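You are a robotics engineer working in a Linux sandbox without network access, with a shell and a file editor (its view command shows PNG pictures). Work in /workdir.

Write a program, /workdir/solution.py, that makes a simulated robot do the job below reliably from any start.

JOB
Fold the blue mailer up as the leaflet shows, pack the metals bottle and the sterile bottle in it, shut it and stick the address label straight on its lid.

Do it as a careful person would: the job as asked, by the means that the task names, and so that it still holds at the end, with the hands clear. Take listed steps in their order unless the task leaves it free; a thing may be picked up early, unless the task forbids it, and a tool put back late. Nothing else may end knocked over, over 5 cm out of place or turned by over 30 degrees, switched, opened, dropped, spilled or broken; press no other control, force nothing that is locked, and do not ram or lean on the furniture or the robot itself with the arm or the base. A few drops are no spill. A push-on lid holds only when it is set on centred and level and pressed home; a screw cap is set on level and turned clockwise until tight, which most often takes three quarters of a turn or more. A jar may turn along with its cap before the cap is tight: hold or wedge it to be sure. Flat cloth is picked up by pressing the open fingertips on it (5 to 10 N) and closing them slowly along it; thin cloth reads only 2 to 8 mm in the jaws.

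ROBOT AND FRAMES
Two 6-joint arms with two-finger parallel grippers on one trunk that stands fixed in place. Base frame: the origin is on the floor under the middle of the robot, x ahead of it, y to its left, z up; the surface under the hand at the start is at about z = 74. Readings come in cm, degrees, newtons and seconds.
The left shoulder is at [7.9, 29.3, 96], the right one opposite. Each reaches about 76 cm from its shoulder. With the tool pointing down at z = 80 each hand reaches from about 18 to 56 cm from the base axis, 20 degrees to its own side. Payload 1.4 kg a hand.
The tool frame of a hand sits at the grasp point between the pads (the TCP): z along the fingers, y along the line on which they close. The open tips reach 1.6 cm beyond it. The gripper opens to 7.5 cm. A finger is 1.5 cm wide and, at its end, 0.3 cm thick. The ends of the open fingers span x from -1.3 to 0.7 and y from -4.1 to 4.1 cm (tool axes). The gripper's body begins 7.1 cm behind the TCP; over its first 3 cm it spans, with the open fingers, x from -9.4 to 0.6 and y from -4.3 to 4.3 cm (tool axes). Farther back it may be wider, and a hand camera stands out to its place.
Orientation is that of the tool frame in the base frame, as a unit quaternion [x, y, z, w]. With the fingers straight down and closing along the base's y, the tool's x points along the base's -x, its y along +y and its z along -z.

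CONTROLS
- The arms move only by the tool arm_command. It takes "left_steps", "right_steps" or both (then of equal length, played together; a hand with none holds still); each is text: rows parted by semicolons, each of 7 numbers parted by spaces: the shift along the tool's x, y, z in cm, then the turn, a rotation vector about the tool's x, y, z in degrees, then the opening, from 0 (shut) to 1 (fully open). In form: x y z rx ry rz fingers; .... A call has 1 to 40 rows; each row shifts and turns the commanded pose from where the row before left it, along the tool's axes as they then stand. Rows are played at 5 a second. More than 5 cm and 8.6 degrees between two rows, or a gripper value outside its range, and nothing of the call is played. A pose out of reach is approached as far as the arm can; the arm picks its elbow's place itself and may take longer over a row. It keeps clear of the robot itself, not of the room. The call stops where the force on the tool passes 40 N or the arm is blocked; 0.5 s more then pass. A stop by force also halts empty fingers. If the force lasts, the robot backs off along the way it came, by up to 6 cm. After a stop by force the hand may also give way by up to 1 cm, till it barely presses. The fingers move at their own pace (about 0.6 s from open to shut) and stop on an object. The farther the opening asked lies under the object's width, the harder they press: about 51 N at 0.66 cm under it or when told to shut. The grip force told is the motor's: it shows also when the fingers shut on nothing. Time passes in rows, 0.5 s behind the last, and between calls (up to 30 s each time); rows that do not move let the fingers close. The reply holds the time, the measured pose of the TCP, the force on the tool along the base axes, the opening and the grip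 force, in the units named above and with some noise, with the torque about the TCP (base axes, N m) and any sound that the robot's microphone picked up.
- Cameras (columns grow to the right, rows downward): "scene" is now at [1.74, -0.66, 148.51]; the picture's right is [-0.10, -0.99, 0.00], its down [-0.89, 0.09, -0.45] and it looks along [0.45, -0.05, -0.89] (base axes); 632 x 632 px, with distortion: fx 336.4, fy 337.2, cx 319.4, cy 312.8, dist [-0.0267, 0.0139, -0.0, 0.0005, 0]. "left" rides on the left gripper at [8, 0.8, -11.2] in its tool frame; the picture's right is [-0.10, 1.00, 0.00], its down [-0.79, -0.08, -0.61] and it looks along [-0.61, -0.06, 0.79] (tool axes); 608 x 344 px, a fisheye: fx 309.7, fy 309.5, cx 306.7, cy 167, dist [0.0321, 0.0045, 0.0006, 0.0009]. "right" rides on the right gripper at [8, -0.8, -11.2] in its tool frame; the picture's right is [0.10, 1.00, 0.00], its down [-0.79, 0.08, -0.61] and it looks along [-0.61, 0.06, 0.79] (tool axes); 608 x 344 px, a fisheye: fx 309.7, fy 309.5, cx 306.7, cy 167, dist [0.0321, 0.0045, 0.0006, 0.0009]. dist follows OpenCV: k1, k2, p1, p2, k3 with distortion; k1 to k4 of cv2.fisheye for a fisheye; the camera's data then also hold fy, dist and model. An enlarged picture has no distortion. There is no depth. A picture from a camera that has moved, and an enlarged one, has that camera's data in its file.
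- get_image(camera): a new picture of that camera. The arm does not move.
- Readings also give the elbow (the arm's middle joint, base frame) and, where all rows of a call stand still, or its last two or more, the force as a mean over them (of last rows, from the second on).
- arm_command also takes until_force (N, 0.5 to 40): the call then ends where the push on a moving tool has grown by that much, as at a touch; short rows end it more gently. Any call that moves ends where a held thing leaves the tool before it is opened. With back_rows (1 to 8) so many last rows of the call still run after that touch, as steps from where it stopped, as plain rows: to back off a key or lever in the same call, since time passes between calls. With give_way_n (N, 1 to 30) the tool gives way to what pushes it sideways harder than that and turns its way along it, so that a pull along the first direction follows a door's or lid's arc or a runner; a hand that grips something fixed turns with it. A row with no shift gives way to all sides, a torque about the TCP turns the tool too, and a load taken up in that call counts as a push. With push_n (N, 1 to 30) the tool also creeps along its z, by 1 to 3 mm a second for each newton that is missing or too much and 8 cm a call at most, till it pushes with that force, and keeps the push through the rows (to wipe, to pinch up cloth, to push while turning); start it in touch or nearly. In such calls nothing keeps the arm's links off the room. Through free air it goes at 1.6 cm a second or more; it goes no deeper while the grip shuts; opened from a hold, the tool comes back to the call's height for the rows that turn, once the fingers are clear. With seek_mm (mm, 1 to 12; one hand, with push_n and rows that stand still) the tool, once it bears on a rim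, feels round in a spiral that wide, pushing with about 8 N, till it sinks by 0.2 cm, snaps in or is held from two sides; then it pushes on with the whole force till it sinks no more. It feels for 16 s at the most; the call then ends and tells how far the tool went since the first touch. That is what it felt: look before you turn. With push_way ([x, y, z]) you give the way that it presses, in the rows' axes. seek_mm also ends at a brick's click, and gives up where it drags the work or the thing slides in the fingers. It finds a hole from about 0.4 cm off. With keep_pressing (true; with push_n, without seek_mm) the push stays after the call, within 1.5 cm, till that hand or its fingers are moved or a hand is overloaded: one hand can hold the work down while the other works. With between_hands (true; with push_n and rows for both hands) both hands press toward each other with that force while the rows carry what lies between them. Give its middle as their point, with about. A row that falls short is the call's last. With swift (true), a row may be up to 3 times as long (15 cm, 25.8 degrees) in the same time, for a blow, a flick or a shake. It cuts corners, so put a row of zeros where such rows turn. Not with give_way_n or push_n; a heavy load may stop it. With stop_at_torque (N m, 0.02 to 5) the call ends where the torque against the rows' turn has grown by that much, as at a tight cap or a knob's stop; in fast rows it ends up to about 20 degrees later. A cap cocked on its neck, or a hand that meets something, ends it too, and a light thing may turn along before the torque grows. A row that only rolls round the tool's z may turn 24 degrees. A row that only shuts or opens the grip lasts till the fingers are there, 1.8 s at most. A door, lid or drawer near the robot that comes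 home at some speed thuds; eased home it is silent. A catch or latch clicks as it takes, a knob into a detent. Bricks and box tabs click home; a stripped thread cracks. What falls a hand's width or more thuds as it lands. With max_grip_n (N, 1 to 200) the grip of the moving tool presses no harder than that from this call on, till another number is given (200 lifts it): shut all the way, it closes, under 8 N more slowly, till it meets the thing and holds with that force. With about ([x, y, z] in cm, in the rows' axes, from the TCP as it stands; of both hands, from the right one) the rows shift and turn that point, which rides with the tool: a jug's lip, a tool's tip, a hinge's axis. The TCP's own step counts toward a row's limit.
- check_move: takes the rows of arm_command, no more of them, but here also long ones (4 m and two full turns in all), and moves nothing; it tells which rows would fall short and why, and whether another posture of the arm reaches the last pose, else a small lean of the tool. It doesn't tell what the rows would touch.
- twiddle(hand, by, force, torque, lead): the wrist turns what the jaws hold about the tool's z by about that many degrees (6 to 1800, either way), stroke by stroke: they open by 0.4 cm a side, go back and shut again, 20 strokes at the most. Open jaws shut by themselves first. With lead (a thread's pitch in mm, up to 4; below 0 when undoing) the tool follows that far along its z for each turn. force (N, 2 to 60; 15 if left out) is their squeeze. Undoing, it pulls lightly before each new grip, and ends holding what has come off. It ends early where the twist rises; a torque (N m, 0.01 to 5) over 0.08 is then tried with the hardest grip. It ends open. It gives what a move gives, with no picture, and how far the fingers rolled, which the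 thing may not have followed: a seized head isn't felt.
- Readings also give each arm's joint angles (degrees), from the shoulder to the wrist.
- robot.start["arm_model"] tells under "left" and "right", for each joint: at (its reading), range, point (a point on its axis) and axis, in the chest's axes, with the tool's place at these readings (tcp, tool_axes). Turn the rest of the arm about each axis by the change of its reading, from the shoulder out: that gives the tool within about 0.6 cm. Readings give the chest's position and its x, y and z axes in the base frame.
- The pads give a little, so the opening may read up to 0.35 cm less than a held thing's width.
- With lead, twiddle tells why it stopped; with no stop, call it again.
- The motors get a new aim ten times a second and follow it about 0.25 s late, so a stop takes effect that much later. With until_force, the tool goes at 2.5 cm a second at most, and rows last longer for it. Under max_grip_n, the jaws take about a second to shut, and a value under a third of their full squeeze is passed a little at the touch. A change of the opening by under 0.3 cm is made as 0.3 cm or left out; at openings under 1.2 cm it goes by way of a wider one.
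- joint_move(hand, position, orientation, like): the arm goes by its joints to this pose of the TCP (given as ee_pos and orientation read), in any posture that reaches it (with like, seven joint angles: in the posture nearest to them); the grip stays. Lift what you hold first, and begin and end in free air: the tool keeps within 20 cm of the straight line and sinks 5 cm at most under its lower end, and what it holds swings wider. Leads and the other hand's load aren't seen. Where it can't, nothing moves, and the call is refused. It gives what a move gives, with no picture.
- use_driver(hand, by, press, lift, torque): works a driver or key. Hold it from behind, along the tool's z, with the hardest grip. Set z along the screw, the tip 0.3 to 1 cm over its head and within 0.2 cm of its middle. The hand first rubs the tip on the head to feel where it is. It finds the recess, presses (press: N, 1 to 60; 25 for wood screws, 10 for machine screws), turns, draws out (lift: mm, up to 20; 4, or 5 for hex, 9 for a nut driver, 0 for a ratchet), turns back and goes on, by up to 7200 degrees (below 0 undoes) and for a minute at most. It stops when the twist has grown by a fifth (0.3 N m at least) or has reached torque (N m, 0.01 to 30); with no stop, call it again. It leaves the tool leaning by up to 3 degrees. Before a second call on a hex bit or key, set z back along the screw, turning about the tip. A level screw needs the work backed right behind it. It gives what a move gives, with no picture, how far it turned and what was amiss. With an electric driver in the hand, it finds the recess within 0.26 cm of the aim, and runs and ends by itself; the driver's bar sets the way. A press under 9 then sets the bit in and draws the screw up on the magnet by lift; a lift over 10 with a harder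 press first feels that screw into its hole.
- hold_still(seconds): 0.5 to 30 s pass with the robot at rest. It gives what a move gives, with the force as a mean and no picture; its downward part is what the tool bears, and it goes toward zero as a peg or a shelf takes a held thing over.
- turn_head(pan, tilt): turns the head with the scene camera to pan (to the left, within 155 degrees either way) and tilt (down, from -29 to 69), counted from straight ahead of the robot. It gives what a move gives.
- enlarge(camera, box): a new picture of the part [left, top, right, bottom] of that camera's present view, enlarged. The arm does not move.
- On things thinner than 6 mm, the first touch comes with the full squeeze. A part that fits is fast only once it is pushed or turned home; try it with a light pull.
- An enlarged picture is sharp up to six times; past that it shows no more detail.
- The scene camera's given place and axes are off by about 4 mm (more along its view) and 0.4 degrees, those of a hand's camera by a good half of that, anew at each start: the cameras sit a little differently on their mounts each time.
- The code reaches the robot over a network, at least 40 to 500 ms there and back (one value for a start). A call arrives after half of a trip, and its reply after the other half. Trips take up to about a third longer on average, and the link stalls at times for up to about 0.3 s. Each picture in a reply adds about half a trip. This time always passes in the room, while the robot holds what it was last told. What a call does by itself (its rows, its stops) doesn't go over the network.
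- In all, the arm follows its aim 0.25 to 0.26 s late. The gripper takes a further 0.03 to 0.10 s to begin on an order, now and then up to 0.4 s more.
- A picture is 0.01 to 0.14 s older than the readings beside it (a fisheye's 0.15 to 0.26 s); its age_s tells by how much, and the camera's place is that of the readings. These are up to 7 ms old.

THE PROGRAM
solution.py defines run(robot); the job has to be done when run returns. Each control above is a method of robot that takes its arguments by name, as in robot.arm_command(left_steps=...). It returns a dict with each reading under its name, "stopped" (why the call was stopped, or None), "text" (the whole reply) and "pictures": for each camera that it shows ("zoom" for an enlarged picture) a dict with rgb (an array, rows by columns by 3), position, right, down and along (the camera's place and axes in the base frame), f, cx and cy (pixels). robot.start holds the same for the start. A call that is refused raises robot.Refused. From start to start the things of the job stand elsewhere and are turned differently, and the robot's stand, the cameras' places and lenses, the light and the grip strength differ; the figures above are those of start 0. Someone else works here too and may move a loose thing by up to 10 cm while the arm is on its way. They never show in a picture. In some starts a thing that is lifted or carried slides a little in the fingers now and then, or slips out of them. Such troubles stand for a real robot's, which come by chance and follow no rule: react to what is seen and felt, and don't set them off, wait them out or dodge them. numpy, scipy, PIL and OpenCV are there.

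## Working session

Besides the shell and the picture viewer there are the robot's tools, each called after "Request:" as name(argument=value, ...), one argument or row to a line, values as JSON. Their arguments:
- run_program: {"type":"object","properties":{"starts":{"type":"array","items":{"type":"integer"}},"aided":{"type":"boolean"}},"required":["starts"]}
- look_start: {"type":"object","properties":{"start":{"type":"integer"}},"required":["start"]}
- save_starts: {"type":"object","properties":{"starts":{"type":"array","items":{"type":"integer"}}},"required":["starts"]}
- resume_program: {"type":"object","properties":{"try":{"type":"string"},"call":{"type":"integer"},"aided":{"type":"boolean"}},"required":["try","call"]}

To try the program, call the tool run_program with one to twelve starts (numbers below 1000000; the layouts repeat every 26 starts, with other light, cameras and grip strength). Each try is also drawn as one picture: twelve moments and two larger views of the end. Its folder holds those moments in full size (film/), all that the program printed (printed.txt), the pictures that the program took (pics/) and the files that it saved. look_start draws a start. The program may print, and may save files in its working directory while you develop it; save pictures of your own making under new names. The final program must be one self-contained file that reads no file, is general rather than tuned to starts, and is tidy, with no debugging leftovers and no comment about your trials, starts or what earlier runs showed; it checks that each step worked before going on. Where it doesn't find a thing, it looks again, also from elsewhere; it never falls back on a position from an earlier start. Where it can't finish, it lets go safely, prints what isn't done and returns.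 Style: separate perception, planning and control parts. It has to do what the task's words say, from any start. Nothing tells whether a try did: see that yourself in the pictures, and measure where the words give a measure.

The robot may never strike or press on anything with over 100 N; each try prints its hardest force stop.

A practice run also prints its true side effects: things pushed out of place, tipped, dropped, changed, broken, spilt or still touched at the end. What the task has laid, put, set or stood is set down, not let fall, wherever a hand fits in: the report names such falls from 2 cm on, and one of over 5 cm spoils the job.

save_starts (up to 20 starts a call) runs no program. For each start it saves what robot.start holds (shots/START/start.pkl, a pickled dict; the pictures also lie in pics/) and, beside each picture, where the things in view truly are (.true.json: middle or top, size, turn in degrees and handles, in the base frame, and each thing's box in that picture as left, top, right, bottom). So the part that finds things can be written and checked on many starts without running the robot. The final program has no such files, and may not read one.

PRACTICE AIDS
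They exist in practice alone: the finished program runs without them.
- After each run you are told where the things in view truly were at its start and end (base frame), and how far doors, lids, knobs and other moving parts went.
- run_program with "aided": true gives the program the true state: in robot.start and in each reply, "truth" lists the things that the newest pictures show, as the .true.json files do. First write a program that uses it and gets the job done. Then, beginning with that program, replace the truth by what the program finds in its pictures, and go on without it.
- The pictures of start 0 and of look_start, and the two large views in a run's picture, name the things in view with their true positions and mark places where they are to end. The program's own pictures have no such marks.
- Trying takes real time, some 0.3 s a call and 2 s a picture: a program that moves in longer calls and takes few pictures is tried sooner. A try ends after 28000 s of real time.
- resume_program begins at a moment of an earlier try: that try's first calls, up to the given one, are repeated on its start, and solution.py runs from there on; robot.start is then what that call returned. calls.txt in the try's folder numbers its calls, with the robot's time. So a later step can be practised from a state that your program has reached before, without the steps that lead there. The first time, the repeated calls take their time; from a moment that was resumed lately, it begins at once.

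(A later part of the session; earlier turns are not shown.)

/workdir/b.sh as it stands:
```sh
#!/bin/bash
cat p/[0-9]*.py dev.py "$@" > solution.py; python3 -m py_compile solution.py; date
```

```bash
cd /workdir; sed -n 1,400p p/30_planning.py
```

```text
# ======================================================================================================
# Planning
# ======================================================================================================

def standoff(axes, normal):
    """How far the middle of shut fingertips is from a plane that their corner touches."""
    return 0.6 * abs(axes[:, 0] @ normal) + 0.22 * abs(axes[:, 1] @ normal)


def across(hand, inward, forward=28.0):
    """Tool axes with the jaws' faces parallel to the side creases, leaning back from the lid."""
    return rot(Y, SIDE[hand] * inward) @ attitude(hand, 0, forward)


def by_finger(frame, place, axes, gap, toward, push=(0, 0, 0)):
    """An aim that puts one of the two fingertips, the one that lies farther along toward, at a place."""
    spread = axes[:, 1] * np.sign(axes[:, 1] @ toward)
    return frame.aim(place - spread * gap / 2, axes, gap, push)


def shifted(frame, hand, aim, shifts):
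    """The aim at some shifts (u, v, w), with u counted toward the hand's own side."""
    return [aim.but(frame.way(SIDE[hand] * u, v, w)) for u, v, w in shifts]


def rest_aim(hand, mailer):
    """A place beside and above the mailer where a hand waits."""
    return Frame(39, mailer.origin[1], FACING).aim((SIDE[hand] * 26, -6, 17), attitude(hand, 20, 10, 30))


def park_aim(hand, out=0.0):
    """A place where a hand hides nothing in the middle of the table from the head camera."""
    return Frame(25, 0, FACING).aim((SIDE[hand] * (40 + out), 0, 24 + out / 2), attitude(hand), JAW)


def sighting_aims(chain, hand, blank, balls):
    """Places over the blank, with attitudes like those of the work, from which the hand camera sees its outline."""
    keys = [(12, -5, 8, 40, 30, 35), (5, -6, 7, 28, 24, 88), (3, -1, 8, 10, 0, 90), (8, 4, 9, 0, -5, 15), (-6, 0, 8, 10, 28, 0),
            (4, 0, 7, 0, 30, -10), (10, 0, 7, 62, 20, 0), (8, 9, 8, 55, -8, 0), (10, 5, 8, 45, 40, -45)]
    frame = Frame(max(38.5, blank.origin[0]), blank.origin[1], FACING)
    for u, v, w, *lean in keys:
        aims = (within_reach(chain, frame.aim((SIDE[hand] * u, v, w + rise), attitude(hand, *lean), JAW)) for rise in (0, 3, 6))
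        yield from itertools.islice((aim for aim in aims if clearance(chain, hand, aim, balls) > 3.5), 1)


# ---- Reach and room ----

HAND_CORNERS = np.array([(x, y, z) for x in (-9.4, 0.6) for y in (-4.5, 4.5) for z in (-8.7, -12)] + [(8, 0, -12.8)])
SPARE = 5.0


def room(chain, aim):
    """By how many degrees the arm keeps from its limits at an aim; under SPARE where the hand would meet the trunk."""
    corners = aim.tip + HAND_CORNERS @ aim.axes.T
    from_trunk = np.maximum(corners[:, 0] - 21, corners[:, 2] - 89).min()
    return min(SPARE + 4 * from_trunk, chain.closed_form(aim.tcp, aim.axes)[1])


LEANS = sorted([(pitch, 0, 0) for pitch in range(-24, 49, 2)]
               + [lean for lean in itertools.product((-16, -8, 0, 8, 16, 24), (-12, -6, 0, 6, 12), (-10, -5, 0, 5, 10)) if any(lean[1:])],
               key=lambda lean: np.linalg.norm(np.multiply(lean, (1, 1.3, 1.3))))


def within_reach(chain, aim):
    """The aim, leaned about the fingertips as little as keeps the arm from its limits."""
    pitch = unit(np.cross(aim.tip - chain.points[0], Z))
    about = np.column_stack([pitch, np.cross(Z, pitch), Z])
    for lean in LEANS:
        leaned = Aim(aim.tip, turn_of(about @ lean) @ aim.axes, aim.gap, aim.push, aim.twist)
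        if room(chain, leaned) >= SPARE:
            return leaned
    raise Trouble(f'{aim.tip.round()} is out of reach')


def swing(chain, start, end):
    """Aims along a straight line on which the tool turns as it would in a move by the joints."""
    a, b = (chain.closed_form(aim.tcp, aim.axes)[0] for aim in (start, end))
    count = int(max(np.abs(b - a)[3:].max() / 15, np.linalg.norm(end.tip - start.tip) / 3.4)) + 1
    straight = np.abs(b - a)[3:].max() < 50
    between = [start.toward(end, part) if straight else
               Aim(start.tip + part * (end.tip - start.tip), chain.pose(a + part * (b - a))[1], start.toward(end, part).gap)
               for part in np.arange(1, count) / count]
    return between + [end]


def arm_balls(chain, aim, hand):
    """Balls (x, y, z, radius) that cover the forearm, the wrist, the gripper's motor and its camera."""
    _, _, joints, axes = chain.links(chain.closed_form(aim.tcp, aim.axes)[0])
    camera = np.array([8, -0.8 * SIDE[hand], -12.8])
    on_tool = [(-4.4, 0, -14, 3.6), (-4.4, 0, -16.6, 3.6), (-4.4, 0, -19, 3.6), (*camera, 2.1), (5, 0, -13.9, 1), (2, 0, -15, 1)]
    balls = [(*(aim.tip + aim.axes @ ball[:3]), ball[3]) for ball in np.array(on_tool)]
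    wrist = np.array(balls[1][:3])
    out = axes[4] * np.sign(np.cross(axes[4], wrist - joints[3]) @ np.cross(Z, wrist - joints[0]))
    balls += [(*(wrist + out * length), 3.4) for length in (2.7, 5.5)]
    balls += [(*(wrist + part * (joints[3] - wrist)), 3.6) for part in (0.33, 0.67, 1)]
    return np.array(balls + [(*(joints[3] + part * (joints[2] - joints[3])), 4) for part in np.arange(1, 9) / 8])


def gripper_points(aim):
    outline = [(x, y * (4.5 if depth > 8 else aim.gap / 2 + 0.25 * depth), -depth)
               for depth in (0, 3, 6, 8.7, 12) for y in (-1, 1) for x in np.linspace(0.6, max(-9.4, -0.6 - 0.93 * depth), 3)]
    return aim.tip + np.array(outline) @ aim.axes.T


def clearance(chain, hand, aim, balls):
    """How far a hand and its forearm keep from some balls."""
    if not len(balls):
        return np.inf
    points, radii = balls[:, :3], balls[:, 3]
    x, y, z = ((points - aim.tip) @ aim.axes).T
    half_width = np.minimum(4.5, aim.gap / 2 + np.maximum(0.22 - 0.177 * z, -0.41 - 0.387 * z) + 4.5 * (z < -8.7))
    gripper = np.max([x - 0.6, (0.93 * z - 0.6 - x) * 0.73, -9.4 - x, abs(y) - half_width, z, -12 - z], 0)
    arm = arm_balls(chain, aim, hand)
    return min((gripper - radii).min(), (cdist(arm[:, :3], points) - radii - arm[:, 3:]).min())


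def distance(points, balls):
    return (cdist(points, balls[:, :3]) - balls[:, 3]).min(initial=np.inf)


def bottle_balls(bottle):
    return bottle.balls(grid([0], (-1.8, 0, 1.8), [1.5]), 2.1)


def card_balls(mailer, above=0.0):
    points = mailer.cloud()
    points = points[points[:, 2] >= TABLE + above]
    return np.c_[points, np.zeros(len(points))]


class Bench:
    """The table's near edge, and what stands on the table besides the mailer."""

    def __init__(self):
        self.edge, self.leaflet, self.feeder, self.bottles = 20.0, np.zeros((0, 3)), None, {}

    def fixed(self):
        """Balls that cover the things which have to stay where they are."""
        balls = [np.c_[self.leaflet + (1.2 + 0.3 * w, 0, w), np.full(len(self.leaflet), 1.2)] for w in (0, 4, 8, 12, 16, 20)]
        if self.feeder is not None:
            balls.append(self.feeder.balls(grid(np.linspace(-4.8, 4.8, 5), np.linspace(-0.2, 9, 5), (0, 3.2, 6.3)), 1.4))
        return np.vstack(balls)

    def loose(self, without=None):
        return np.vstack([np.zeros((0, 4))] + [bottle_balls(bottle) for name, bottle in self.bottles.items() if name != without])

    def balls(self, without=None):
        return np.vstack([self.fixed(), self.loose(without)])


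class Surroundings:
    """What one arm has to keep clear of: the table, the other arm and some balls."""

    def __init__(self, chain, hand, other_chain, other_aim, balls):
        self.chain, self.hand = chain, hand
        gripper = gripper_points(other_aim)
        self.balls = np.vstack([balls, np.c_[gripper, np.zeros(len(gripper))],
                                arm_balls(other_chain, other_aim, OTHER[hand]) + (0, 0, 0, 2)])

    def clearance(self, aim):
        if room(self.chain, aim) < 0:
            return -5.0
        arm = arm_balls(self.chain, aim, self.hand)
        lowest = min((arm[:, 2] - arm[:, 3]).min(), gripper_points(aim)[:, 2].min())
        return min(lowest - TABLE, clearance(self.chain, self.hand, aim, self.balls))

    def route(self, start, end, wanted=2.5):
        """Aims for a short way from start to end that keeps clear; near its ends it only has to gain room."""
        side, chain = SIDE[self.hand], self.chain
        shifts = np.array([(0, 0, 0), (0, 0, 6), (0, -5, 6), (7, 0, 4), (7, -5, 8), (0, -8, 11), (0, 0, 14), (13, -5, 12),
                           (13, 3, 6), (6, -8, 18)]) * (side, 1, 1) @ rot(Z, -90).T
        limits = [(aim.tip, min(wanted, self.clearance(aim)) - 0.3) for aim in (start, end)]

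        def lack(aims):
            worst = 0.0
            for aim in aims:
                need = min(wanted, *(least + 0.2 * np.linalg.norm(aim.tip - tip) for tip, least in limits))
                worst = max(worst, need - self.clearance(aim))
            return worst

        def stations(aim):
            found = []
            for shift in [*shifts, -8 * aim.axes[:, 2]]:
                try:
                    station = within_reach(chain, aim.but(shift))
                except Trouble:
                    continue
                found.append((station, lack(swing(chain, aim, station)), np.linalg.norm(shift)))
            return found

        pairs = sorted(itertools.product(stations(start), stations(end)),
                       key=lambda pair: 30 * max(pair[0][1], pair[1][1]) + pair[0][2] + pair[1][2]
                       + np.linalg.norm(pair[0][0].tip - pair[1][0].tip))
        best = (np.inf, None)
        for (a, lack_a, _), (b, lack_b, _) in pairs:
            if max(lack_a, lack_b) < best[0]:
                middle = swing(chain, a, b)
                worst = max(lack_a, lack_b, lack(middle))
                if worst < best[0]:
                    best = (worst, [a, *middle, end])
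                if worst <= 0:
                    break
        return best[1], best[0]


def best_place(chains, mailer, bench, needs, from_edge=6.0):
    """Where the mailer is best moved to for a step, and what that costs; needs holds each hand's aims in that step."""
    card, fixed, loose = mailer.cloud()[::3], bench.fixed(), bench.loose()

    def shift_cost(shift):
        ahead = mailer.origin[0] + shift[0] - bench.edge
        return ((4 + 0.2 * np.linalg.norm(shift)) * shift.any() + 30 * max(0, from_edge - ahead) + 1.5 * max(0, 8 - ahead)
                + 10 * max(0, 1.5 - distance(card + shift, fixed)) + 3 * (distance(card + shift, loose) < 1.5))

    def cost(shift, total, limit):
        for hand, aims in needs.items():
            aims = [aim.but(shift, push=aim.push) for aim in aims]
            total += max(0, 9 - min(room(chains[hand], aim) for aim in aims)) ** 2 / 10
            total += sum(max(0, -aim.push[2] - chains[hand].most_press(aim)) for aim in aims if aim.push[2] < -15)
            if total < limit:
                total += 6 * max(0, 2 - min(clearance(chains[hand], hand, aim, fixed) for aim in aims)) ** 1.5
        return total

    shifts = np.vstack([np.zeros(3), grid(np.arange(30, 50), np.arange(-14, 23, 2), [TABLE]) - mailer.origin])
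    least, best = np.inf, None
    for first, shift in sorted(((shift_cost(shift), shift) for shift in shifts), key=lambda pair: pair[0]):
        total = cost(shift, first, least) if first < least else first
        if total < least:
            least, best = total, shift
    return mailer.moved(*(mailer.origin + best)[:2], mailer.yaw), least


# ---- Sliding the mailer ----

MIDDLE = np.array([0, 4.0, 0])
PRESS_SPOTS = np.array([spot for spot in grid(np.arange(-18, 19, 3), np.arange(-8, 25, 3))
                        if (panel_at(spot + grid((-1.4, 0, 1.4), (-1.4, 0, 1.4))) >= 0).all()])


def in_the_way(chains, bottle, card, needs):
    """Whether a bottle is too near to some points of card, or to the aims that the hands need."""
    balls = bottle_balls(bottle)
    return distance(card, balls) < 1.0 or any(clearance(chains[hand], hand, aim, balls) < 1.5
                                              for hand, aims in needs.items() for aim in aims)


def dragging(aims, press):
    """Aims for fingertips that press on card and drag it along, with the force that this takes."""
    return [aim.but(push=0.5 * press * (aim.tip - before.tip) / max(0.3, np.linalg.norm(aim.tip - before.tip)) - press * Z)
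            for before, aim in zip(aims, aims[1:])]


def straight_path(start, middle, turn):
    """Poses of the mailer on a straight slide that takes its middle to a point and turns it about that."""
    first = start.world(MIDDLE)
    count = int(max(np.linalg.norm(middle - first) / 2, abs(turn) / 8)) + 1
    return [start.moved(*(first + part * (middle - first) - rot(Z, start.yaw + part * turn) @ MIDDLE)[:2], start.yaw + part * turn)
            for part in np.linspace(0, 1, count + 1)]


def turning_path(start, goal, bench):
    """Poses of the flat blank on a short way to a goal that keeps it on the table and clear of what stands there."""
    rim = np.c_[np.vstack([points[::4] for points in SCATTER.values()]), np.zeros(sum(len(p[::4]) for p in SCATTER.values()))]
    fixed, loose = bench.fixed(), bench.loose()
    fixed = fixed[fixed[:, 2] < TABLE + 1]
    end, turn = goal.world(MIDDLE), wrap(goal.yaw - start.yaw)
    turns = [turn] + [turn - np.copysign(360, turn)] * bool(abs(turn) > 110)
    paths = [straight_path(start, end, turn) for turn in turns]
    for turn, via, share in itertools.product(turns, grid(range(34, 55, 4), range(-6, 23, 4), [TABLE]), (0, 0.5, 1)):
        first = straight_path(start, via, share * turn)
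        paths.append(first + straight_path(first[-1], end, (1 - share) * turn)[1:])

    def cost(path):
        cards = [pose.world(rim) for pose in path]
        return len(path) + 3 * (distance(np.vstack(cards[::2]), loose) < 1.5) + sum(
            3 * max(0, 1.5 - distance(card, fixed)) + 2 * max(0, bench.edge + 10 - pose.world(MIDDLE)[0])
            for pose, card in zip(path, cards))

    least, best = np.inf, None
    for path in sorted(paths, key=len):
        total = cost(path) if len(path) < least else np.inf
        if total < least:
            least, best = total, path
    return best


def turning_stroke(chains, path, bench):
    """Aims with which a fingertip of each hand, pressed on the flat blank, takes it farthest along a path."""
    places = np.array([pose.world(np.c_[PRESS_SPOTS, np.full(len(PRESS_SPOTS), CARD + 0.35)]) for pose in path])
    axes, fixed = {hand: rot(Z, FACING) @ attitude(hand, 22, 15, 60) for hand in HANDS}, bench.fixed()

    def steps(hand, tips):
        def fits(aim):
            return (aim.tip[0] > bench.edge + 1.5 and room(chains[hand], aim) > 8
                    and clearance(chains[hand], hand, aim, fixed) > 1)
        return len(list(itertools.takewhile(fits, (Aim(tip, axes[hand], 0) for tip in tips))))

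    left, right = (np.array([steps(hand, tips) for tips in places.transpose(1, 0, 2)]) for hand in HANDS)
    abreast = np.cumprod(places[:, :, None, 1] - places[:, None, :, 1] > 12, axis=0).sum(0)
    span = cdist(PRESS_SPOTS, PRESS_SPOTS)
    counts = np.minimum(np.minimum(left[:, None], right), abreast) * (span > 17)
    pair = np.unravel_index((counts - abs(span - 24) / 20).argmax(), counts.shape)
    if counts[pair] < 2:
        raise Trouble('the hands cannot get at the blank to turn it')
    return {hand: [Aim(tip, axes[hand], 0) for tip in places[:counts[pair], spot]] for hand, spot in zip(HANDS, pair)}


PIN_APPROACH = [(0, -3, 10), (0, -0.5, 4), (0, 0, 1)]
OPEN_APPROACH = [(4, -1, 11), (0, 0, 1)]


def base_pin(mailer, hand, out=4.6, gap=5.5, lean=0.0):
    """Fingertips standing on the base, clear of raised walls; on the lid if that is shut."""
    axes = across(hand, lean)
    height = LID_TOP if mailer.angles['lid'] > 75 else CARD
    return mailer.aim((SIDE[hand] * out, -0.5, height + standoff(axes, Z)), axes, gap)


def sliding_stroke(path):
    """Aims with which fingertips, pressed on the base, take the mailer along a path."""
    angles = path[0].angles
    narrow = angles['lid'] < 75 and any(angles[f'{hand} wing'] > 30 or 30 < angles[f'{hand} outer'] < 80 for hand in HANDS)
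    if narrow or abs(path[-1].yaw - path[0].yaw) < 1:
        hand = 'left' if path[0].origin[1] + path[-1].origin[1] > 0 else 'right'
        return {hand: [base_pin(pose.moved(*pose.origin[:2], path[0].yaw), hand, 0, 2) for pose in path]}
    return {hand: [base_pin(pose, hand, 6.0, 0, 13) for pose in path] for hand in HANDS}


def flat_pin(u, v, gap, lean, heading=0.0):
    """Gives the function that stands two fingertips on a flat panel; u is counted toward the hand's own side."""
    def pin(mailer, hand):
        axes = rot(Z, -SIDE[hand] * heading) @ attitude(hand, lean, 0, 90)
        return mailer.aim((SIDE[hand] * u, v, CARD + standoff(axes, Z)), axes, gap)
    return pin


# ---- Folding ----

def rest_after(angle):
    """The angle to which a crease springs back after it was bent so far."""
    return max(0.0, 0.55 * angle - 3.7)


SHUT_FINGERS = np.array([(x, side * (0.22 + 0.177 * depth), -depth) for depth in np.arange(0, 3.01, 0.05)
                         for x in (0.6, -0.6 - 0.93 * depth) for side in (-1, 1)])


def behind_panel(state, name, spot, axes):
    """Where shut fingertips are, level with a flat spot of a panel, when the fingers touch it from outside."""
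    _, _, away, outline = PANELS[name]
    turn = state.frame(name)[0]
    points = SHUT_FINGERS @ axes.T @ turn
    under = points[:, :2] @ away <= max(0.1, *(np.array(outline) - spot) @ away)
    return state.on(name, *spot, -CARD / 2 - points[under, 2].max())


def crease_stiffness(name):
    """N cm for each degree; it goes with the crease's length."""
    _, crease, away, outline = PANELS[name]
    points = np.array(outline)
    on_crease = points[np.abs((points - crease) @ away) < 0.05]
    return 0.013 * np.ptp(on_crease @ (away[1], away[0]))


@dataclasses.dataclass
class Fold:
    """How shut fingers push a panel round its crease while the other hand, at its pin, holds the mailer down.

    Each key holds the panel's angle, the flat place (u, v) that is touched, and the tool's attitude. Before and after
    are shifts from the first and the last aim. Each u is counted toward the pushing hand's own side.
    """

    panel: str
    keys: list
    before: list
    after: list
    pin: object = base_pin
    force: float = 24
    lead: int = 3
    speed: float = 1.2

    def name(self, hand):
        return self.panel if self.panel in PANELS else f'{hand} {self.panel}'

    def in_reach(self, chain, mailer, hand):
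        """This fold, with the least change of each key's attitude that keeps the arm from its limits."""
        changes = sorted(itertools.product((0, -8, 8, -16), range(-15, 31, 5), (0, -15, 15)),
                         key=lambda change: np.linalg.norm(np.multiply(change, (1, 1, 0.6))))
        name, keys = self.name(hand), []
        for angle, u, v, *lean in self.keys:
            place = mailer.folded({name: angle}).on(name, SIDE[hand] * u, v, -0.6)
            change = max(changes, key=lambda c: min(8, room(chain, mailer.aim(place, attitude(hand, *np.add(lean, c))))))
            keys.append((angle, u, v, *np.add(lean, change)))
        return dataclasses.replace(self, keys=keys)

    def aims(self, mailer, hand):
        """Aims that lead to the panel, push it round, let it come back gently, and lead away."""
        name, keys = self.name(hand), np.array(self.keys, float)
```

```bash
cd /workdir; sed -n 400,600p p/30_planning.py
```

```text
        name, keys = self.name(hand), np.array(self.keys, float)
        _, crease, away, _ = PANELS[name]
        now, last = mailer.angles[name], keys[-1, 0]

        def aim(angle, strain, binding=0.0):
            u, v, *lean = [np.interp(angle, keys[:, 0], column) for column in keys[:, 1:].T]
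            state, axes, spot = mailer.folded({name: angle}), attitude(hand, *lean), np.array([SIDE[hand] * u, v])
            place = behind_panel(state, name, spot, axes)
            place[2] = max(place[2], standoff(axes, Z) + 0.35)
            torque = crease_stiffness(name) * max(0, strain) + binding * (name in ('front', 'back'))
            return mailer.aim(place, axes, 0, torque / ((spot - crease) @ away) * state.normal(name))

        rest = max(rest_after(last), now)
        forth = [aim(a, min(a - now, a - rest_after(a)), np.interp(a, (126, 148), (0, 18)))
                 for a in np.r_[np.arange(min(keys[0, 0], now - 3), last - 2, 6), last]]
        back = [aim(a, 0.7 * (a - rest)) for a in np.arange(last - 6, min(rest - 8, last - 7), -6)]
        return shifted(mailer, hand, forth[0], self.before), forth, back, shifted(mailer, hand, back[-1], self.after)

    def needs(self, mailer, hand):
        before, forth, _, after = self.aims(mailer.resting_on('base'), hand)
        return {hand: [before[-1], *forth[::5], forth[-1], after[-1]],
                OTHER[hand]: [self.pin(mailer, OTHER[hand]).but(push=-self.force * Z)]}


BACK_UP = Fold('back', [(8, 11.3, 16, 55, 15, 0), (30, 10, 15.5, 55, 10, 0), (50, 8, 14.5, 55, 0, 0), (80, 7, 12, 58, -10, 0),
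                        (108, 6.5, 10.5, 55, -10, 0)],
               [(4, 0, 8), (4, 0, 0)], [(2, 1, -0.5), (10, 1, 0)], flat_pin(1, -2.3, 4.5, 38, 20), 20, 2, 1)
FRONT_OVER = Fold('front', [(8, 5.5, -10.1, 20, 25, 90), (45, 5.5, -9.6, 25, 25, 90), (72, 5.5, -9.2, 30, 24, 88),
                            (96, 5.5, -8.5, 32, 18, 85), (130, 5.5, -8.5, 35, 5, 80), (164, 5.5, -8.9, 35, 0, 75)],
                  [(0, -1.8, 9), (0, -1.8, 1), (0, -1.8, 0)], [(0, -1.5, 0), (3, -1.5, 8)], flat_pin(3, 2.2, 4, 35), 20, 2, 0.8)
BACK_OVER = Fold('back', [(44, 7.5, 14.5, 55, 0, 0), (80, 6.5, 13, 58, -10, 0), (110, 6.5, 11.5, 55, -10, 0),
                          (134, 6.5, 9.6, 50, -10, 0), (154, 6.5, 9.2, 45, -10, 0)],
                 [(8, 0, 8), (8, 0, 0)], [(2, 1, 0), (11, 1, 3)], flat_pin(16.2, 0, 7.5, 38), 30, 2, 1)
BACK_EAR = Fold('back ear', [(-38, 13.4, 7.2, 50, 10, 0), (0, 13, 7.2, 50, 5, 0), (35, 13, 7.2, 50, 5, -15),
                             (70, 13, 7.2, 50, 20, -30), (105, 13, 7.2, 50, 40, -45), (150, 13, 7.2, 42, 50, -60)],
                [(7, 0, 10), (4, 0, 2)], [(3, 0, 2), (8, 0, 9)])
FRONT_EAR = Fold('front ear', [(-50, 13, -7.4, 20, 25, 50), (0, 13, -7.4, 25, 30, 45), (35, 13, -7.4, 32, 32, 45),
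                               (70, 13, -7.4, 40, 30, 35), (105, 13, -7.4, 45, 22, 40), (150, 13, -7.5, 46, 8, 58)],
                 [(0, -3, 10), (-0.5, -2.2, 0.5)], [(3, 0, 2), (8, 0, 9)])
TUCK = Fold('tuck', [(-30, 3.5, 23.7, 55, -10, 0), (40, 3.5, 23.7, 55, -10, 0), (80, 3.5, 23.5, 52, -5, 0), (110, 3.5, 23.2, 48, 5, 0)],
            [(4, 2, 5), (0, 0, 0)], [(4, 1, 5)], lead=4)


FRONT_ON_TABLE = 11.9


class Prising:
    """Lifts the edge of a flat flap: one finger stands just behind its crease, the other takes the edge up."""

    def __init__(self, mailer, hand, flap):
        side = SIDE[hand]
        self.mailer, self.hand = mailer, hand
        crease, self.outward, self.width, self.upright, behind, squeeze, self.press, self.grip = {
            'front': ((side * 2.8, -5.3, 0), -Y, 5.0, attitude(hand, 10, 0, 90), 1.4, 0.5, 26, 16),
            'back': ((side * 11.0, 5.3, 0), Y, 4.8, attitude(hand, 0, 0, 90), 1.4, 0.5, 24, 14),
            'back ear': ((side * 9.35, 7.3, 0), side * X, 4.95, attitude(hand, 0, 20, 0), 1.2, 0.7, 20, 12),
            'inner': ((side * 14.58, 0.3, 0), side * X, 5.39, attitude(hand, 0, 29, 0), 1.2, 0.9, 20, 12),
        }[flap]
        self.foot = crease - behind * self.outward + Z * (CARD + standoff(self.upright, Z))
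        self.span, self.shut = self.width + behind, self.width - squeeze

    def aim(self, tilt, spread=0.0, height=0.0, press=0.0, gap=None, load=0.5):
        """Spread is the room between the edge and the outer finger; load is that finger's share of the press."""
        lift, span = rot(np.cross(self.outward, Z), tilt), self.span + spread
        aim = self.mailer.aim(self.foot + height * Z + lift @ self.outward * span / 2, lift @ self.upright,
                              span if gap is None else gap, -press * Z)
        aim.twist = np.cross(self.mailer.axes @ lift @ self.outward * span * (load - 0.5), aim.push)
        return aim

    def needs(self, top):
        return {self.hand: [self.aim(-1, 0.6), self.aim(top / 2), self.aim(top)]}


class SideWall:
    """Rolls one side wall over its ears.

    The hand of that side curls the wall up, pinches it double to break its inner crease, and then keeps it upright
    with one finger behind it and one on top. The other hand pinches the inner wall home, and the finger on top
    presses the tabs into their slots.
    """

    def __init__(self, mailer, hand):
        self.mailer, self.hand, self.side = mailer, hand, SIDE[hand]

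    def _behind(self, keys):
        return [self.mailer.aim((self.side * u, 0.5, w), across(self.hand, lean, 25), 0, (-self.side * inward, 0, up))
                for u, w, lean, inward, up in keys]

    def wedge(self):
        """Shut fingers slide under the inner wall, and push the outer one up against the ears."""
        return self._behind([(21.5, 0.7, 52, 0, 0), (19.6, 0.7, 52, 0, 0), (18.2, 0.7, 52, 0.3, 0.2), (16.8, 0.8, 52, 0.6, 0.4),
                             (15.5, 1, 52, 0.8, 0.6), (14.4, 1.3, 52, 0.8, 0.8), (13.5, 1.9, 52, 0.8, 1), (12.6, 2.6, 52, 1, 1),
                             (11.6, 3.3, 50, 1.2, 0.7), (10.6, 3.6, 48, 1.4, 0.3)])

    def climb(self):
        """They then slide up till they are behind the inner wall."""
        return self._behind([(11.3, 5.6, 47, 0.8, 0), (12.2, 8.1, 46, 0.3, 0)])

    def astride(self, out, v, w, lean, gap, inward=0.0, down=0.0):
        """The own hand's outer fingertip is so far out from the upright wall, and its other one farther in."""
        axes = across(self.hand, lean, np.interp(lean, (0, 68), (28, 22)))
        return by_finger(self.mailer, (self.side * (9.75 + out), v, w), axes, gap, self.side * X,
                         (-self.side * inward, 0, -down))

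    def double(self):
        keys = [(7.85, 0.5, 2.8, 46, 7.5), (5.25, 0, 2.75, 50, 7.5, 0.6), (2.15, -0.5, 2.75, 56, 6.2, 1, 0.3),
                (0.75, -1, 2.8, 55, 5.1, 1, 0.8), (0.7, -1, 2.75, 40, 4.4, 1, 1.2), (0.5, -1.5, 2.6, 25, 3.35, 1, 2),
                (0.3, -1.5, 2.3, 13, 2, 1, 3), (0.3, -1.5, 2.0, 8, 1.2, 1, 3)]
        return [self.astride(*key) for key in keys]

    def mount(self):
        keys = [(0.2, -1.5, 2.5, 13, 2, 0.5), (0.1, -1, 2.7, 22, 3.6, 1), (0.1, 0.5, 2.7, 45, 4.4, 1.5), (0.1, 1.7, 2.6, 68, 3.6, 1.5),
                (0, 1.7, 1.9, 68, 3.6, 2, 3), (0, 1.7, 1.8, 68, 3.6, 2, 7)]
        return [self.astride(*key) for key in keys]

    def pinch(self):
        """Aims for the other hand, whose inner finger leads the inner wall down."""
        axes = across(OTHER[self.hand], 7)
        keys = [(6, 7, 4.8), (6, 4.9, 4.8), (6.3, 3.7, 4.4), (6.9, 2.9, 3.6), (8, 2.4, 2.1), (9, 2.2, 1.0)]
        return [by_finger(self.mailer, (self.side * u, -2.4, w), axes, gap, -self.side * X) for u, w, gap in keys]

    def needs(self):
        own = self.wedge()[::3] + self.climb()[1:] + self.double()[:3] + [self.mount()[-1].but(push=-20 * Z)]
        return {self.hand: own, OTHER[self.hand]: [base_pin(self.mailer, OTHER[self.hand]), *self.pinch()[::2]]}


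def astride_lid(mailer, hand, out, before, gap, push=(0, 0, 0)):
    """Jaws that come from the side; the front fingertip is so far out from the wing's crease and before the lid."""
    lean = mailer.angles['back'] + mailer.angles['lid'] - 90
    place = mailer.on('lid', SIDE[hand] * (8.76 + out), 14.7, before)
    axes = rot(X, lean) @ attitude(hand, np.interp(out, (-1, 2), (72, 62)), 0, 90)
    return by_finger(mailer, place, axes, gap, -Y, push)


def wing_wrap(mailer, hand):
    """Aims on which the front finger takes a wing round its crease till the jaws could pinch it to the lid."""
    aims = [astride_lid(mailer, hand, 2.4, -behind, 5.5) for behind in (3.4, 2.7, 2, 1.4, 0.7)]
    for angle in range(0, 141, 14):
        normal = mailer.folded({hand + ' wing': angle}).normal(hand + ' wing')
        force = crease_stiffness(hand + ' wing') * (angle - rest_after(angle)) / 2.4
        gap = np.interp(angle, (100, 140), (5.5, 2.6))
        aims.append(astride_lid(mailer, hand, 2.4 * cos(angle), 2.4 * sin(angle), gap, force * normal))
    return aims


def lid_flap_needs(mailer, hand):
    """The aims for the two wings, and for the tuck flap if this hand folds it."""
    needs = {each: [astride_lid(mailer, each, 8, 3, 6), *wing_wrap(mailer, each)[::5]] for each in HANDS}
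    return needs | {hand: needs[hand] + TUCK.needs(mailer, hand)[hand]}


BACKSTOP_APPROACH = [(8, 3, 3), (0, 1, 1.2), (0, 0, 1)]


def backstop(mailer, hand):
    """Open jaws flat against the back wall, with the lower fingertip standing on the table."""
    return by_finger(mailer, (SIDE[hand] * 3.5, 6.0, 0.25), attitude(hand, 60), 5, -Z)


class Shutting:
    """One finger leads the tuck flap in behind the front wall; the other follows on the lid and presses it home."""

    ALONG = 4.3
    LEAN = 30

    def __init__(self, mailer, hand):
        self.mailer, self.hand, self.u = mailer, hand, -SIDE[hand] * self.ALONG

    def _state(self, lid, tuck):
        return self.mailer.folded({'lid': lid + 90 - self.mailer.angles['back'], 'tuck': tuck})

    def _axes(self, tilt):
        return attitude(self.hand, self.LEAN, tilt, 90)

    def leading(self):
        first, start = self.mailer.angles['tuck'], min(45, self.mailer.angles['lid'] - 8)
        keys = np.array([(start, first), (max(start, 25), first), (max(start, 42), first + 4), (51, max(first + 4, 80)),
                         (56, 96), (61, 110), (65, 114), (70, 112)])
        aims = []
        for step in np.linspace(0, 7, 22):
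            lid, tuck = (np.interp(step, range(8), column) for column in keys.T)
            state = self._state(lid, tuck)
            front, rear = state.on('tuck', self.u, 23.4, -0.25), state.on('lid', self.u, 18.0, -0.5)
            axes = self._axes(max(np.interp(lid, (0, 50), (20, -5)), angle_about(X, Y, rear - front)))
            push = (crease_stiffness('tuck') * (tuck - first) / 2.8 * 0.8 * state.normal('tuck')
                    + max(0, lid) / 80 * state.normal('lid'))
            aims.append(by_finger(self.mailer, front, axes, np.linalg.norm(rear - front), -Y, push))
        return aims

    def pressing(self):
        keys = [(70, 30, 3.6, 1.5), (71, 22, 5.2, 1), (76, 15, 5.5, 1.5), (83, 10, 5.5, 2), (90, 8, 5.5, 3), (91, 8, 5.5, 8)]
        return [by_finger(self.mailer, self._state(lid, 90).on('lid', self.u, 18.0, -0.4), self._axes(tilt), gap, Y, -force * Z)
                for lid, tilt, gap, force in keys]

    def needs(self):
        other = OTHER[self.hand]
        stop = backstop(self.mailer, other)
        return {self.hand: self.leading()[::5] + self.pressing()[-1:], other: [stop, *shifted(self.mailer, other, stop, [(5, 2, 2)])]}


# ---- Bottles and label ----
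```

```bash
cd /workdir; cat m.py lg.sh r.sh; ls; W=200 ./lg.sh 109 | head -90
```

```text
#!/usr/bin/env python3
# m.py 'run:call:first:last[:python]' ...   one solution.py for several resume points, told apart by the robot's time
import sys,glob,json,re,subprocess
out='SPECS=[]\n'
for i,spec in enumerate(sys.argv[1:]):
    run,call,first,last,*code=spec.split(':',4); call=int(call)
    d=sorted(glob.glob(f'runs/{run}')+glob.glob(f'runs/{run}_*'))[0]
    S=json.load(open(f'{d}/state{call:04d}.json'))
    t=[float(l.split()[1]) for l in open(d+'/calls.txt') if l.split()[0]==str(call)][0]
    out+=f'def spec{i}(j,b):\n    global LOUD,DETAIL,LIMIT\n    {(code or ["pass"])[0]}\n    j.play({first},{last})\nSPECS.append(({t},{S!r},spec{i}))\n'
out+='''def run(robot):
    t,S,f=min(SPECS,key=lambda s:abs(s[0]-robot.start['time']))
    j=begin(robot,S); j.body.n0=j.body.n
    try: f(j,j.body)
    except Limit: print('LIMIT #%d'%j.body.n)
'''
open('exp/_r.py','w').write(out); subprocess.run(['./b.sh','exp/_r.py'])
#!/bin/bash
# lg.sh run... : logs, squeezed
for r in "$@"; do for d in runs/$r*; do echo "--- $d"; sed 's/  */ /g; s/\[ /[/g; s/\. / /g; s/\.\]/]/g; s/-0\b\([^.]\)/0\1/g' $d/log.txt | cut -c1-${W:-170}; done; done
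#!/bin/bash
# r.sh first last [run call] [python lines run before play]
S=None; [ -n "$3" ] && S=$(sed 's/null/None/g' $(ls -d runs/$3*|head -1)/state$(printf %04d $4).json)
printf 'S=%s\ndef run(robot):\n    global LOUD,DETAIL\n    j=begin(robot,S); b=j.body\n    %s\n    j.play(%s,%s)\n' "$S" "${5:-pass}" $1 $2 > exp/_r.py; ./b.sh exp/_r.py
D.pkl
__pycache__
b.sh
cal.txt
calres.pkl
chk.py
dev.py
devtools.py
e1.py
ed.py
exp
geo.py
lay.py
lg.sh
lk.py
m.py
mont.py
near.py
off.py
p
p_old
pics
r.sh
rect.py
runs
self.pkl
sheet.py
shots
snaps.py
solution.py
src
start0
t1.py
t10.py
t11.py
t12.py
t13.py
t14.py
t15.py
t16.py
t17.py
t18.py
t19.py
t2.py
t20.py
t21.py
t22.py
t23.py
t24.py
t25.py
t26.py
t27.py
t28.py
t3.py
t30.py
t31.py
t32.py
t33.py
t4.py
t40.py
t41.py
t42.py
t43.py
t44.py
t45.py
t46.py
t5.py
t6.py
t7.py
t8.py
t9.py
v
--- runs/109_start7
== 4 turning the ears in
 push_round#354-368 right back ear 0.0
 push_round#368-382 right front ear 0.0
 look#386 (42.7 13.2 -93)d[-0.5 0.6]+0 ov0.97 front=87?(93) back=74? LFE=56(82) RFE=80 RBE=78(87)
 done #386 t0 cpu3
== 5 rolling the side walls
 STOP 392 stopped in row 15 (left hand): the held thing left the tool; the commanded pose is now the measured one
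 prise#386-396 left 33
 look#398 (42.9 12.3 -92)d[-0.5 0.5]+0 ov0.97 LFE=74(82) LT=0(5) LI=12(5) RBE=78(87)
 carry#398-410 metals left (15, 0, 0, 0) -> [33 52 -60]
 find#415 metals [33 52 -61] d [-0.6 0.7] -1
 slide#415-423 4/4 -> [42 8 -92]
 look#426 (42.2 9.3 -91)d[-0.5 0.6]0 ov0.97 LFE=74(82)
 433 L[-21.1 0.2 5.8]0.0/43 F[-1 1 1] R[3.9 -0.2 1.2]5.5/0 F[0 1 17] | [0.6 0.5] 0 LI=12
 434 L[-21.2 0 1.2]0.0/43 F[1 0 2] R[3.9 -0.2 1.2]5.5/0 F[0 0 18] | [0.6 0.5] 0 LI=12
 435 L[-21.4 0.2 0.1]0.0/43 F[2 -4 9] R[3.9 -0.2 1.2]5.5/0 F[1 1 18] | [0.6 0.5] 0 LI=12
 436 L[-21.3 0.4 1.2]0.0/43 F[-2 4 -2] R[3.9 -0.2 1.2]5.5/0 F[-1 -1 18] | [0.6 0.5] 0 LI=12
 437 L[-21.4 0.2 0.1]0.0/43 F[1 0 2] R[3.9 -0.2 1.2]5.5/0 F[0 -1 17] | [0.6 0.5] 0 LI=12
 438 L[-18.3 0.4 0.4]0.0/43 F[-3 2 -2] R[3.9 -0.2 1.2]5.5/0 F[1 0 17] | [0.6 0.5] 0 LI=20 LO=3 LT=3
 439 L[-15.7 0.9 1.1]0.0/42 F[-5 3 -1] R[3.9 -0.2 1.2]5.5/0 F[-1 0 17] | [0.6 0.4] 0 LI=33 LO=9 LT=11
 440 L[-13.4 0.4 1.8]0.0/43 F[-3 3 -2] R[4 -0.2 1.2]5.5/0 F[0 0 19] | [0.6 0.4] 0 LI=20 LO=35 LT=4
 441 L[-11.6 0.4 2.9]0.0/43 F[-3 3 -4] R[4 -0.2 1.2]5.5/0 F[0 -1 19] | [0.6 0.4] 0 LI=16 LO=62
 442 L[-10.5 0.5 3.3]0.0/43 F[-3 3 -2] R[4 -0.2 1.2]5.5/0 F[0 0 18] | [0.6 0.4] 0 LI=16 LO=81
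 443 L[-12.1 0.2 7.9]0.0/43 F[0 0 -3] R[4 -0.2 1.2]5.5/0 F[0 0 18] | [0.6 0.4] 0 LI=17 LO=69 LT=2
 444 L[-14.7 0.1 5.3]7.5/0 F[0 -3 2] R[4 -0.2 1.2]5.5/0 F[0 0 18] | [0.6 0.4] 0 LI=20 LO=67 LT=4
 445 L[-12.3 -0.2 5.5]7.5/0 F[-2 0 2] R[4 -0.2 1.2]5.5/0 F[0 1 17] | [0.6 0.4] 0 LI=20 LO=81 LT=4
 446 L[-10.1 -0.7 5.3]6.3/0 F[-2 0 1] R[4 -0.2 1.2]5.5/0 F[-1 1 18] | [0.6 0.4] 0 LI=23 LO=90 LT=6
 447 L[-9.3 -0.7 5.1]5.1/0 F[-3 2 -2] R[4 -0.2 1.2]5.5/0 F[0 0 18] | [0.6 0.4] 0 LI=31 LO=92 LT=12
 448 L[-8.5 -0.8 4.6]4.4/1 F[0 4 0] R[4 -0.2 1.2]5.5/0 F[0 0 17] | [0.6 0.4] 0 LI=37 LO=95 LT=35
 449 L[-8.5 -1.2 3.6]3.4/1 F[1 4 0] R[4 -0.2 1.2]5.5/0 F[-1 0 18] | [0.6 0.4] 0 LI=75 LO=92 LT=43
 450 L[-8.7 -1.4 3.2]2.1/10 F[-3 -5 11] R[4 -0.2 1.1]5.5/0 F[-1 0 17] | [0.6 0.4] 0 LI=110 LO=90 LT=33
 451 L[-8.7 -1.3 3 ]2.1/7 F[-3 -6 16] R[4 -0.2 1.1]5.5/0 F[-1 0 18] | [0.6 0.4] 0 LI=112 LO=90 LT=34
 452 L[-8.7 -1.3 2.9]2.0/6 F[0 -3 12] R[4 -0.2 1.1]5.5/0 F[0 -1 18] | [0.6 0.4] 0 LI=112 LO=89 LT=36
 453 L[-12.4 -0.2 5.6]7.5/0 F[1 0 -2] R[4 -0.2 1.2]5.5/0 F[0 1 18] | [0.6 0.4] 0 LI=65 LO=52 LT=24
 !raise_side#432-453: the side wall does not fold double
 look#460 (42.2 9.0 -91)d[-0.4 0.6]0 ov0.97 LO=51 RBE=77(86)
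 467 L[-21.2 0 6 ]0.0/43 F[-1 0 1] R[4 -0.2 1.1]5.5/0 F[0 -2 18] | [0.6 0.4] 0 LI=65 LO=51 LT=24
 468 L[-21.2 0.2 1.4]0.0/43 F[0 0 2] R[4 -0.2 1.1]5.5/0 F[0 -1 18] | [0.6 0.4] 0 LI=65 LO=51 LT=24
 469 L[-21.4 0.3 0.2]0.0/43 F[1 -3 8] R[4 -0.2 1.1]5.5/0 F[0 0 17] | [0.6 0.4] 0 LI=65 LO=51 LT=24
 470 L[-21.4 0.3 1.2]0.0/43 F[-2 1 -2] R[4 -0.2 1.1]5.5/0 F[1 0 18] | [0.6 0.4] 0 LI=65 LO=51 LT=24
 471 L[-21.4 0.2 0.2]0.0/43 F[-1 0 2] R[4 -0.2 1.1]5.5/0 F[0 0 18] | [0.6 0.4] 0 LI=65 LO=51 LT=24
 472 L[-18 0.4 0.6]0.0/43 F[-2 3 -3] R[4 -0.3 1.2]5.5/0 F[0 -1 18] | [0.6 0.4] 0 LI=65 LO=51 LT=24
 473 L[-15.2 0.4 1.1]0.0/43 F[-2 2 -3] R[4 -0.3 1.2]5.5/1 F[0 -1 18] | [0.6 0.4] 0 LI=65 LO=51 LT=24
 474 L[-13.5 0.7 2 ]0.0/43 F[-2 3 -2] R[4 -0.3 1.2]5.5/0 F[0 0 18] | [0.6 0.4] 0 LI=65 LO=51 LT=24
 475 L[-11.5 0.6 3.1]0.0/43 F[-2 3 -4] R[4 -0.3 1.2]5.5/0 F[0 0 18] | [0.6 0.4] 0 LI=65 LO=65 LT=24
 476 L[-10.6 0.5 3.4]0.0/43 F[-1 3 -3] R[4 -0.3 1.2]5.5/0 F[1 0 18] | [0.6 0.4] 0 LI=65 LO=80 LT=24
 477 L[-11.9 0.2 8 ]0.0/43 F[1 0 -3] R[4 -0.3 1.1]5.5/0 F[0 0 18] | [0.6 0.4] 0 LI=65 LO=52 LT=24
 478 L[-14.7 0.1 5.4]7.5/0 F[2 -3 0] R[4 -0.3 1.1]5.5/0 F[0 -1 18] | [0.6 0.4] 0 LI=65 LO=52 LT=24
 479 L[-12.1 -0.4 5.6]7.5/0 F[0 0 1] R[4 -0.3 1.1]5.5/1 F[-1 0 19] | [0.6 0.4] 0 LI=65 LO=52 LT=24
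 480 L[-10.1 -0.5 5.5]6.3/0 F[-1 1 2] R[4 -0.3 1.1]5.5/1 F[0 0 18] | [0.6 0.4] 0 LI=65 LO=55 LT=24
 481 L[-9.2 -0.9 4.8]5.3/0 F[-2 3 -2] R[4 -0.3 1.1]5.5/0 F[0 0 19] | [0.6 0.4] 0 LI=65 LO=71 LT=24
 482 L[-8.7 -1.2 4.1]4.3/0 F[0 3 -2] R[4 -0.3 1.1]5.5/0 F[0 0 18] | [0.6 0.4] 0 LI=78 LO=78 LT=27
 483 L[-8.5 -1.5 3.4]3.4/0 F[0 2 -1] R[4 -0.3 1.1]5.5/0 F[0 0 18] | [0.6 0.4] 0 LI=93 LO=87 LT=31
 STOP 484 stopped in row 6 (left hand): the held thing left the tool; the commanded pose is now the measured one
 484 L[-8.7 -1.6 2.7]2.0/5 F[0 -2 4] R[3.8 0.1 1.5]5.5/0 F[1 -1 4] | [0.6 0.4] 0 LI=114 LO=90 LT=38
 485 L[-8.8 -1.6 2.6]2.0/3 F[-1 -3 5] R[4 -0.3 1.2]5.5/0 F[-1 1 17] | [0.6 0.4] 0 LI=114 LO=90 LT=39
 486 L[-9 -1.6 2.4]1.5/6 F[-1 -4 8] R[4 -0.3 1.1]5.5/0 F[-1 1 19] | [0.6 0.4] 0 LI=117 LO=90 LT=45
 487 L[-9.2 -1.6 2.3]1.0/12 F[-1 -4 5] R[4 -0.3 1.1]5.5/0 F[-1 0 19] | [0.6 0.4] 0 LI=121 LO=90 LT=51
 488 L[-8.8 -1.8 2.7]2.0/1 F[1 2 -3] R[4 -0.3 1.1]5.5/0 F[-1 1 20] | [0.6 0.4] 0 LI=113 LO=89 LT=39
 489 L[-8.2 -1.3 3.4]3.6/1 F[0 -3 1] R[4 -0.3 1.1]5.5/0 F[0 1 19] | [0.6 0.4] 0 LI=89 LO=88 LT=31
 490 L[-8.2 0.1 4.2]4.5/1 F[-1 -4 2] R[4 -0.3 1.1]5.5/0 F[0 1 20] | [0.6 0.4] 0 LI=69 LO=90 LT=25
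 491 L[-9.2 1.7 4.4]3.6/0 F[0 -4 2] R[4 -0.3 1.1]5.5/0 F[-1 0 19] | [0.6 0.4] 0 LI=69 LO=90 LT=26
 492 L[-9.1 1.7 3.5]3.7/1 F[-2 -3 5] R[4 -0.3 1.1]5.5/0 F[0 1 18] | [0.6 0.4] 0 LI=80 LO=90 LT=32
 493 L[-9 1.8 3.6]3.7/3 F[-2 -1 8] R[4 -0.3 1.1]5.5/0 F[-1 0 18] | [0.6 0.4] 0 LI=80 LO=89 LT=40
 494 L[-9.2 1.9 3.7]3.8/9 F[-1 -2 16] R[4 -0.3 1.1]5.5/0 F[-1 0 18] | [0.6 0.4] 0 LI=76 LO=88 LT=64
 495 L[-9.1 1.9 3.7]3.8/8 F[0 -1 15] R[4 -0.3 1.1]5.5/0 F[0 0 19] | [0.6 0.4] 0 LI=72 LO=88 LT=68
 496 L[-9.2 1.8 3.4]3.7/3 F[-1 -1 2] R[4 -0.3 1.1]5.5/0 F[-1 0 20] | [0.6 0.4] 0 LI=69 LO=88 LT=65
 498 L[-9.2 1.8 3.4]3.7/3 F[-1 -2 3] R[-8.7 -3.5 10.2]4.8/0 F[3 0 -1] | [0.6 0.4] 0 LI=69 LO=88 LT=63
 499 L[-9.2 1.8 3.4]3.7/3 F[0 -1 3] R[-8.6 -2.7 3 ]3.6/0 F[6 -2 1] | [0.6 0.4] 0 LI=79 LO=88 LT=62
 500 L[-9.5 2 4.5]3.6/0 F[1 0 -3] R[-8.6 -2.6 3 ]3.6/0 F[6 -4 1] | [0.6 0.4] 0 LI=87 LO=88 LT=54
 501 L[-9.5 2 4.5]3.6/0 F[1 0 -3] R[-9 -2.5 1.8]1.6/1 F[-8 6 -1] | [0.8 0.3] -2 LI=115 LO=90 LT=56
 502 L[-9.5 2 4.7]3.6/0 F[1 1 -3] R[-8.9 -2.9 2.7]0.6/44 F[-2 0 3] | [0.9 0 ] -1 LI=127 LO=90 LT=53
 503 L[-9.5 2 4.7]3.6/0 F[1 1 -3] R[-7.4 -3.6 2.3]0.6/8 F[0 0 2] | [2.8 -0.4] 1 LI=125 LO=90 LT=55
 504 L[-10 2 2.4]3.5/0 F[-4 -2 14] R[-7.4 -3.6 2.2]0.6/7 F[0 0 2] | [2.8 -0.5] 1 LI=124 LO=90 LT=55
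 505 L[-10 2.1 2.6]3.5/0 F[-2 -1 22] R[-7.4 -3.6 2.2]0.6/8 F[-1 0 3] | [2.8 -0.5] 1 LI=124 LO=90 LT=55
 506 L[-9.9 2.1 2.8]3.5/0 F[-4 -1 26] R[-7.4 -3.6 2.2]0.6/8 F[0 0 3] | [2.8 -0.5] 1 LI=124 LO=90 LT=55
 507 L[-9.9 2.2 2.3]3.6/0 F[-1 0 -2] R[-8.7 -3.3 0.6]3.6/0 F[6 -4 0] | [1 -1.5] -13 LI=107 LO=89 LT=49
 508 L[-9.7 2.3 2.3]3.6/0 F[0 -1 -2] R[-8.2 -6.7 9.3]3.6/0 F[-7 4 0] | [2.6 -5.9] -16 LI=74 LO=56 LT=36
 509 L[-16.1 1.9 8.7]3.6/0 F[1 0 -3] R[-8.2 -6.8 9.4]3.6/0 F[-7 4 -1] | [2.9 -6 ] -17 LI=74 LO=52 LT=36
 lock_side#497-509 left clicks 0
 look#512 (35.6 6.8 -107)d[-0.5 0.6]+1 ov0.96 LO=52? RBE=77(86)
 slide#512-520 4/4 -> [38 6 -90]
 look#522 (37.7 6.1 -108)d[-0.4 0.6]0 ov0.97 RBE=77(87)
 529 L[-21.4 0.4 6.2]0.0/43 F[4 -4 2] R[4.3 -0.7 0.8]5.5/0 F[0 -1 22] | [0.3 0.6] 0 LI=73 LO=50 LT=36
 530 L[-21.5 0.6 1.7]0.0/43 F[3 -3 2] R[4.3 -0.7 0.8]5.5/0 F[2 0 23] | [0.3 0.6] 0 LI=73 LO=50 LT=36
 531 L[-21.5 0.5 0.2]0.0/43 F[2 -3 5] R[4.3 -0.7 0.8]5.5/0 F[1 -1 22] | [0.3 0.6] 0 LI=73 LO=50 LT=36
 532 L[-21.6 0.7 1.4]0.0/42 F[-3 2 -2] R[4.3 -0.7 0.8]5.5/0 F[1 -1 24] | [0.3 0.6] 0 LI=73 LO=50 LT=36
 533 L[-21.4 0.4 0.5]0.0/44 F[3 -3 0] R[4.3 -0.7 0.9]5.5/0 F[0 -1 23] | [0.3 0.7] 0 LI=73 LO=50 LT=36
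 534 L[-18.4 0.5 0.7]0.0/43 F[-3 3 -2] R[4.3 -0.7 0.9]5.5/0 F[0 -1 23] | [0.3 0.7] 0 LI=73 LO=50 LT=36
```

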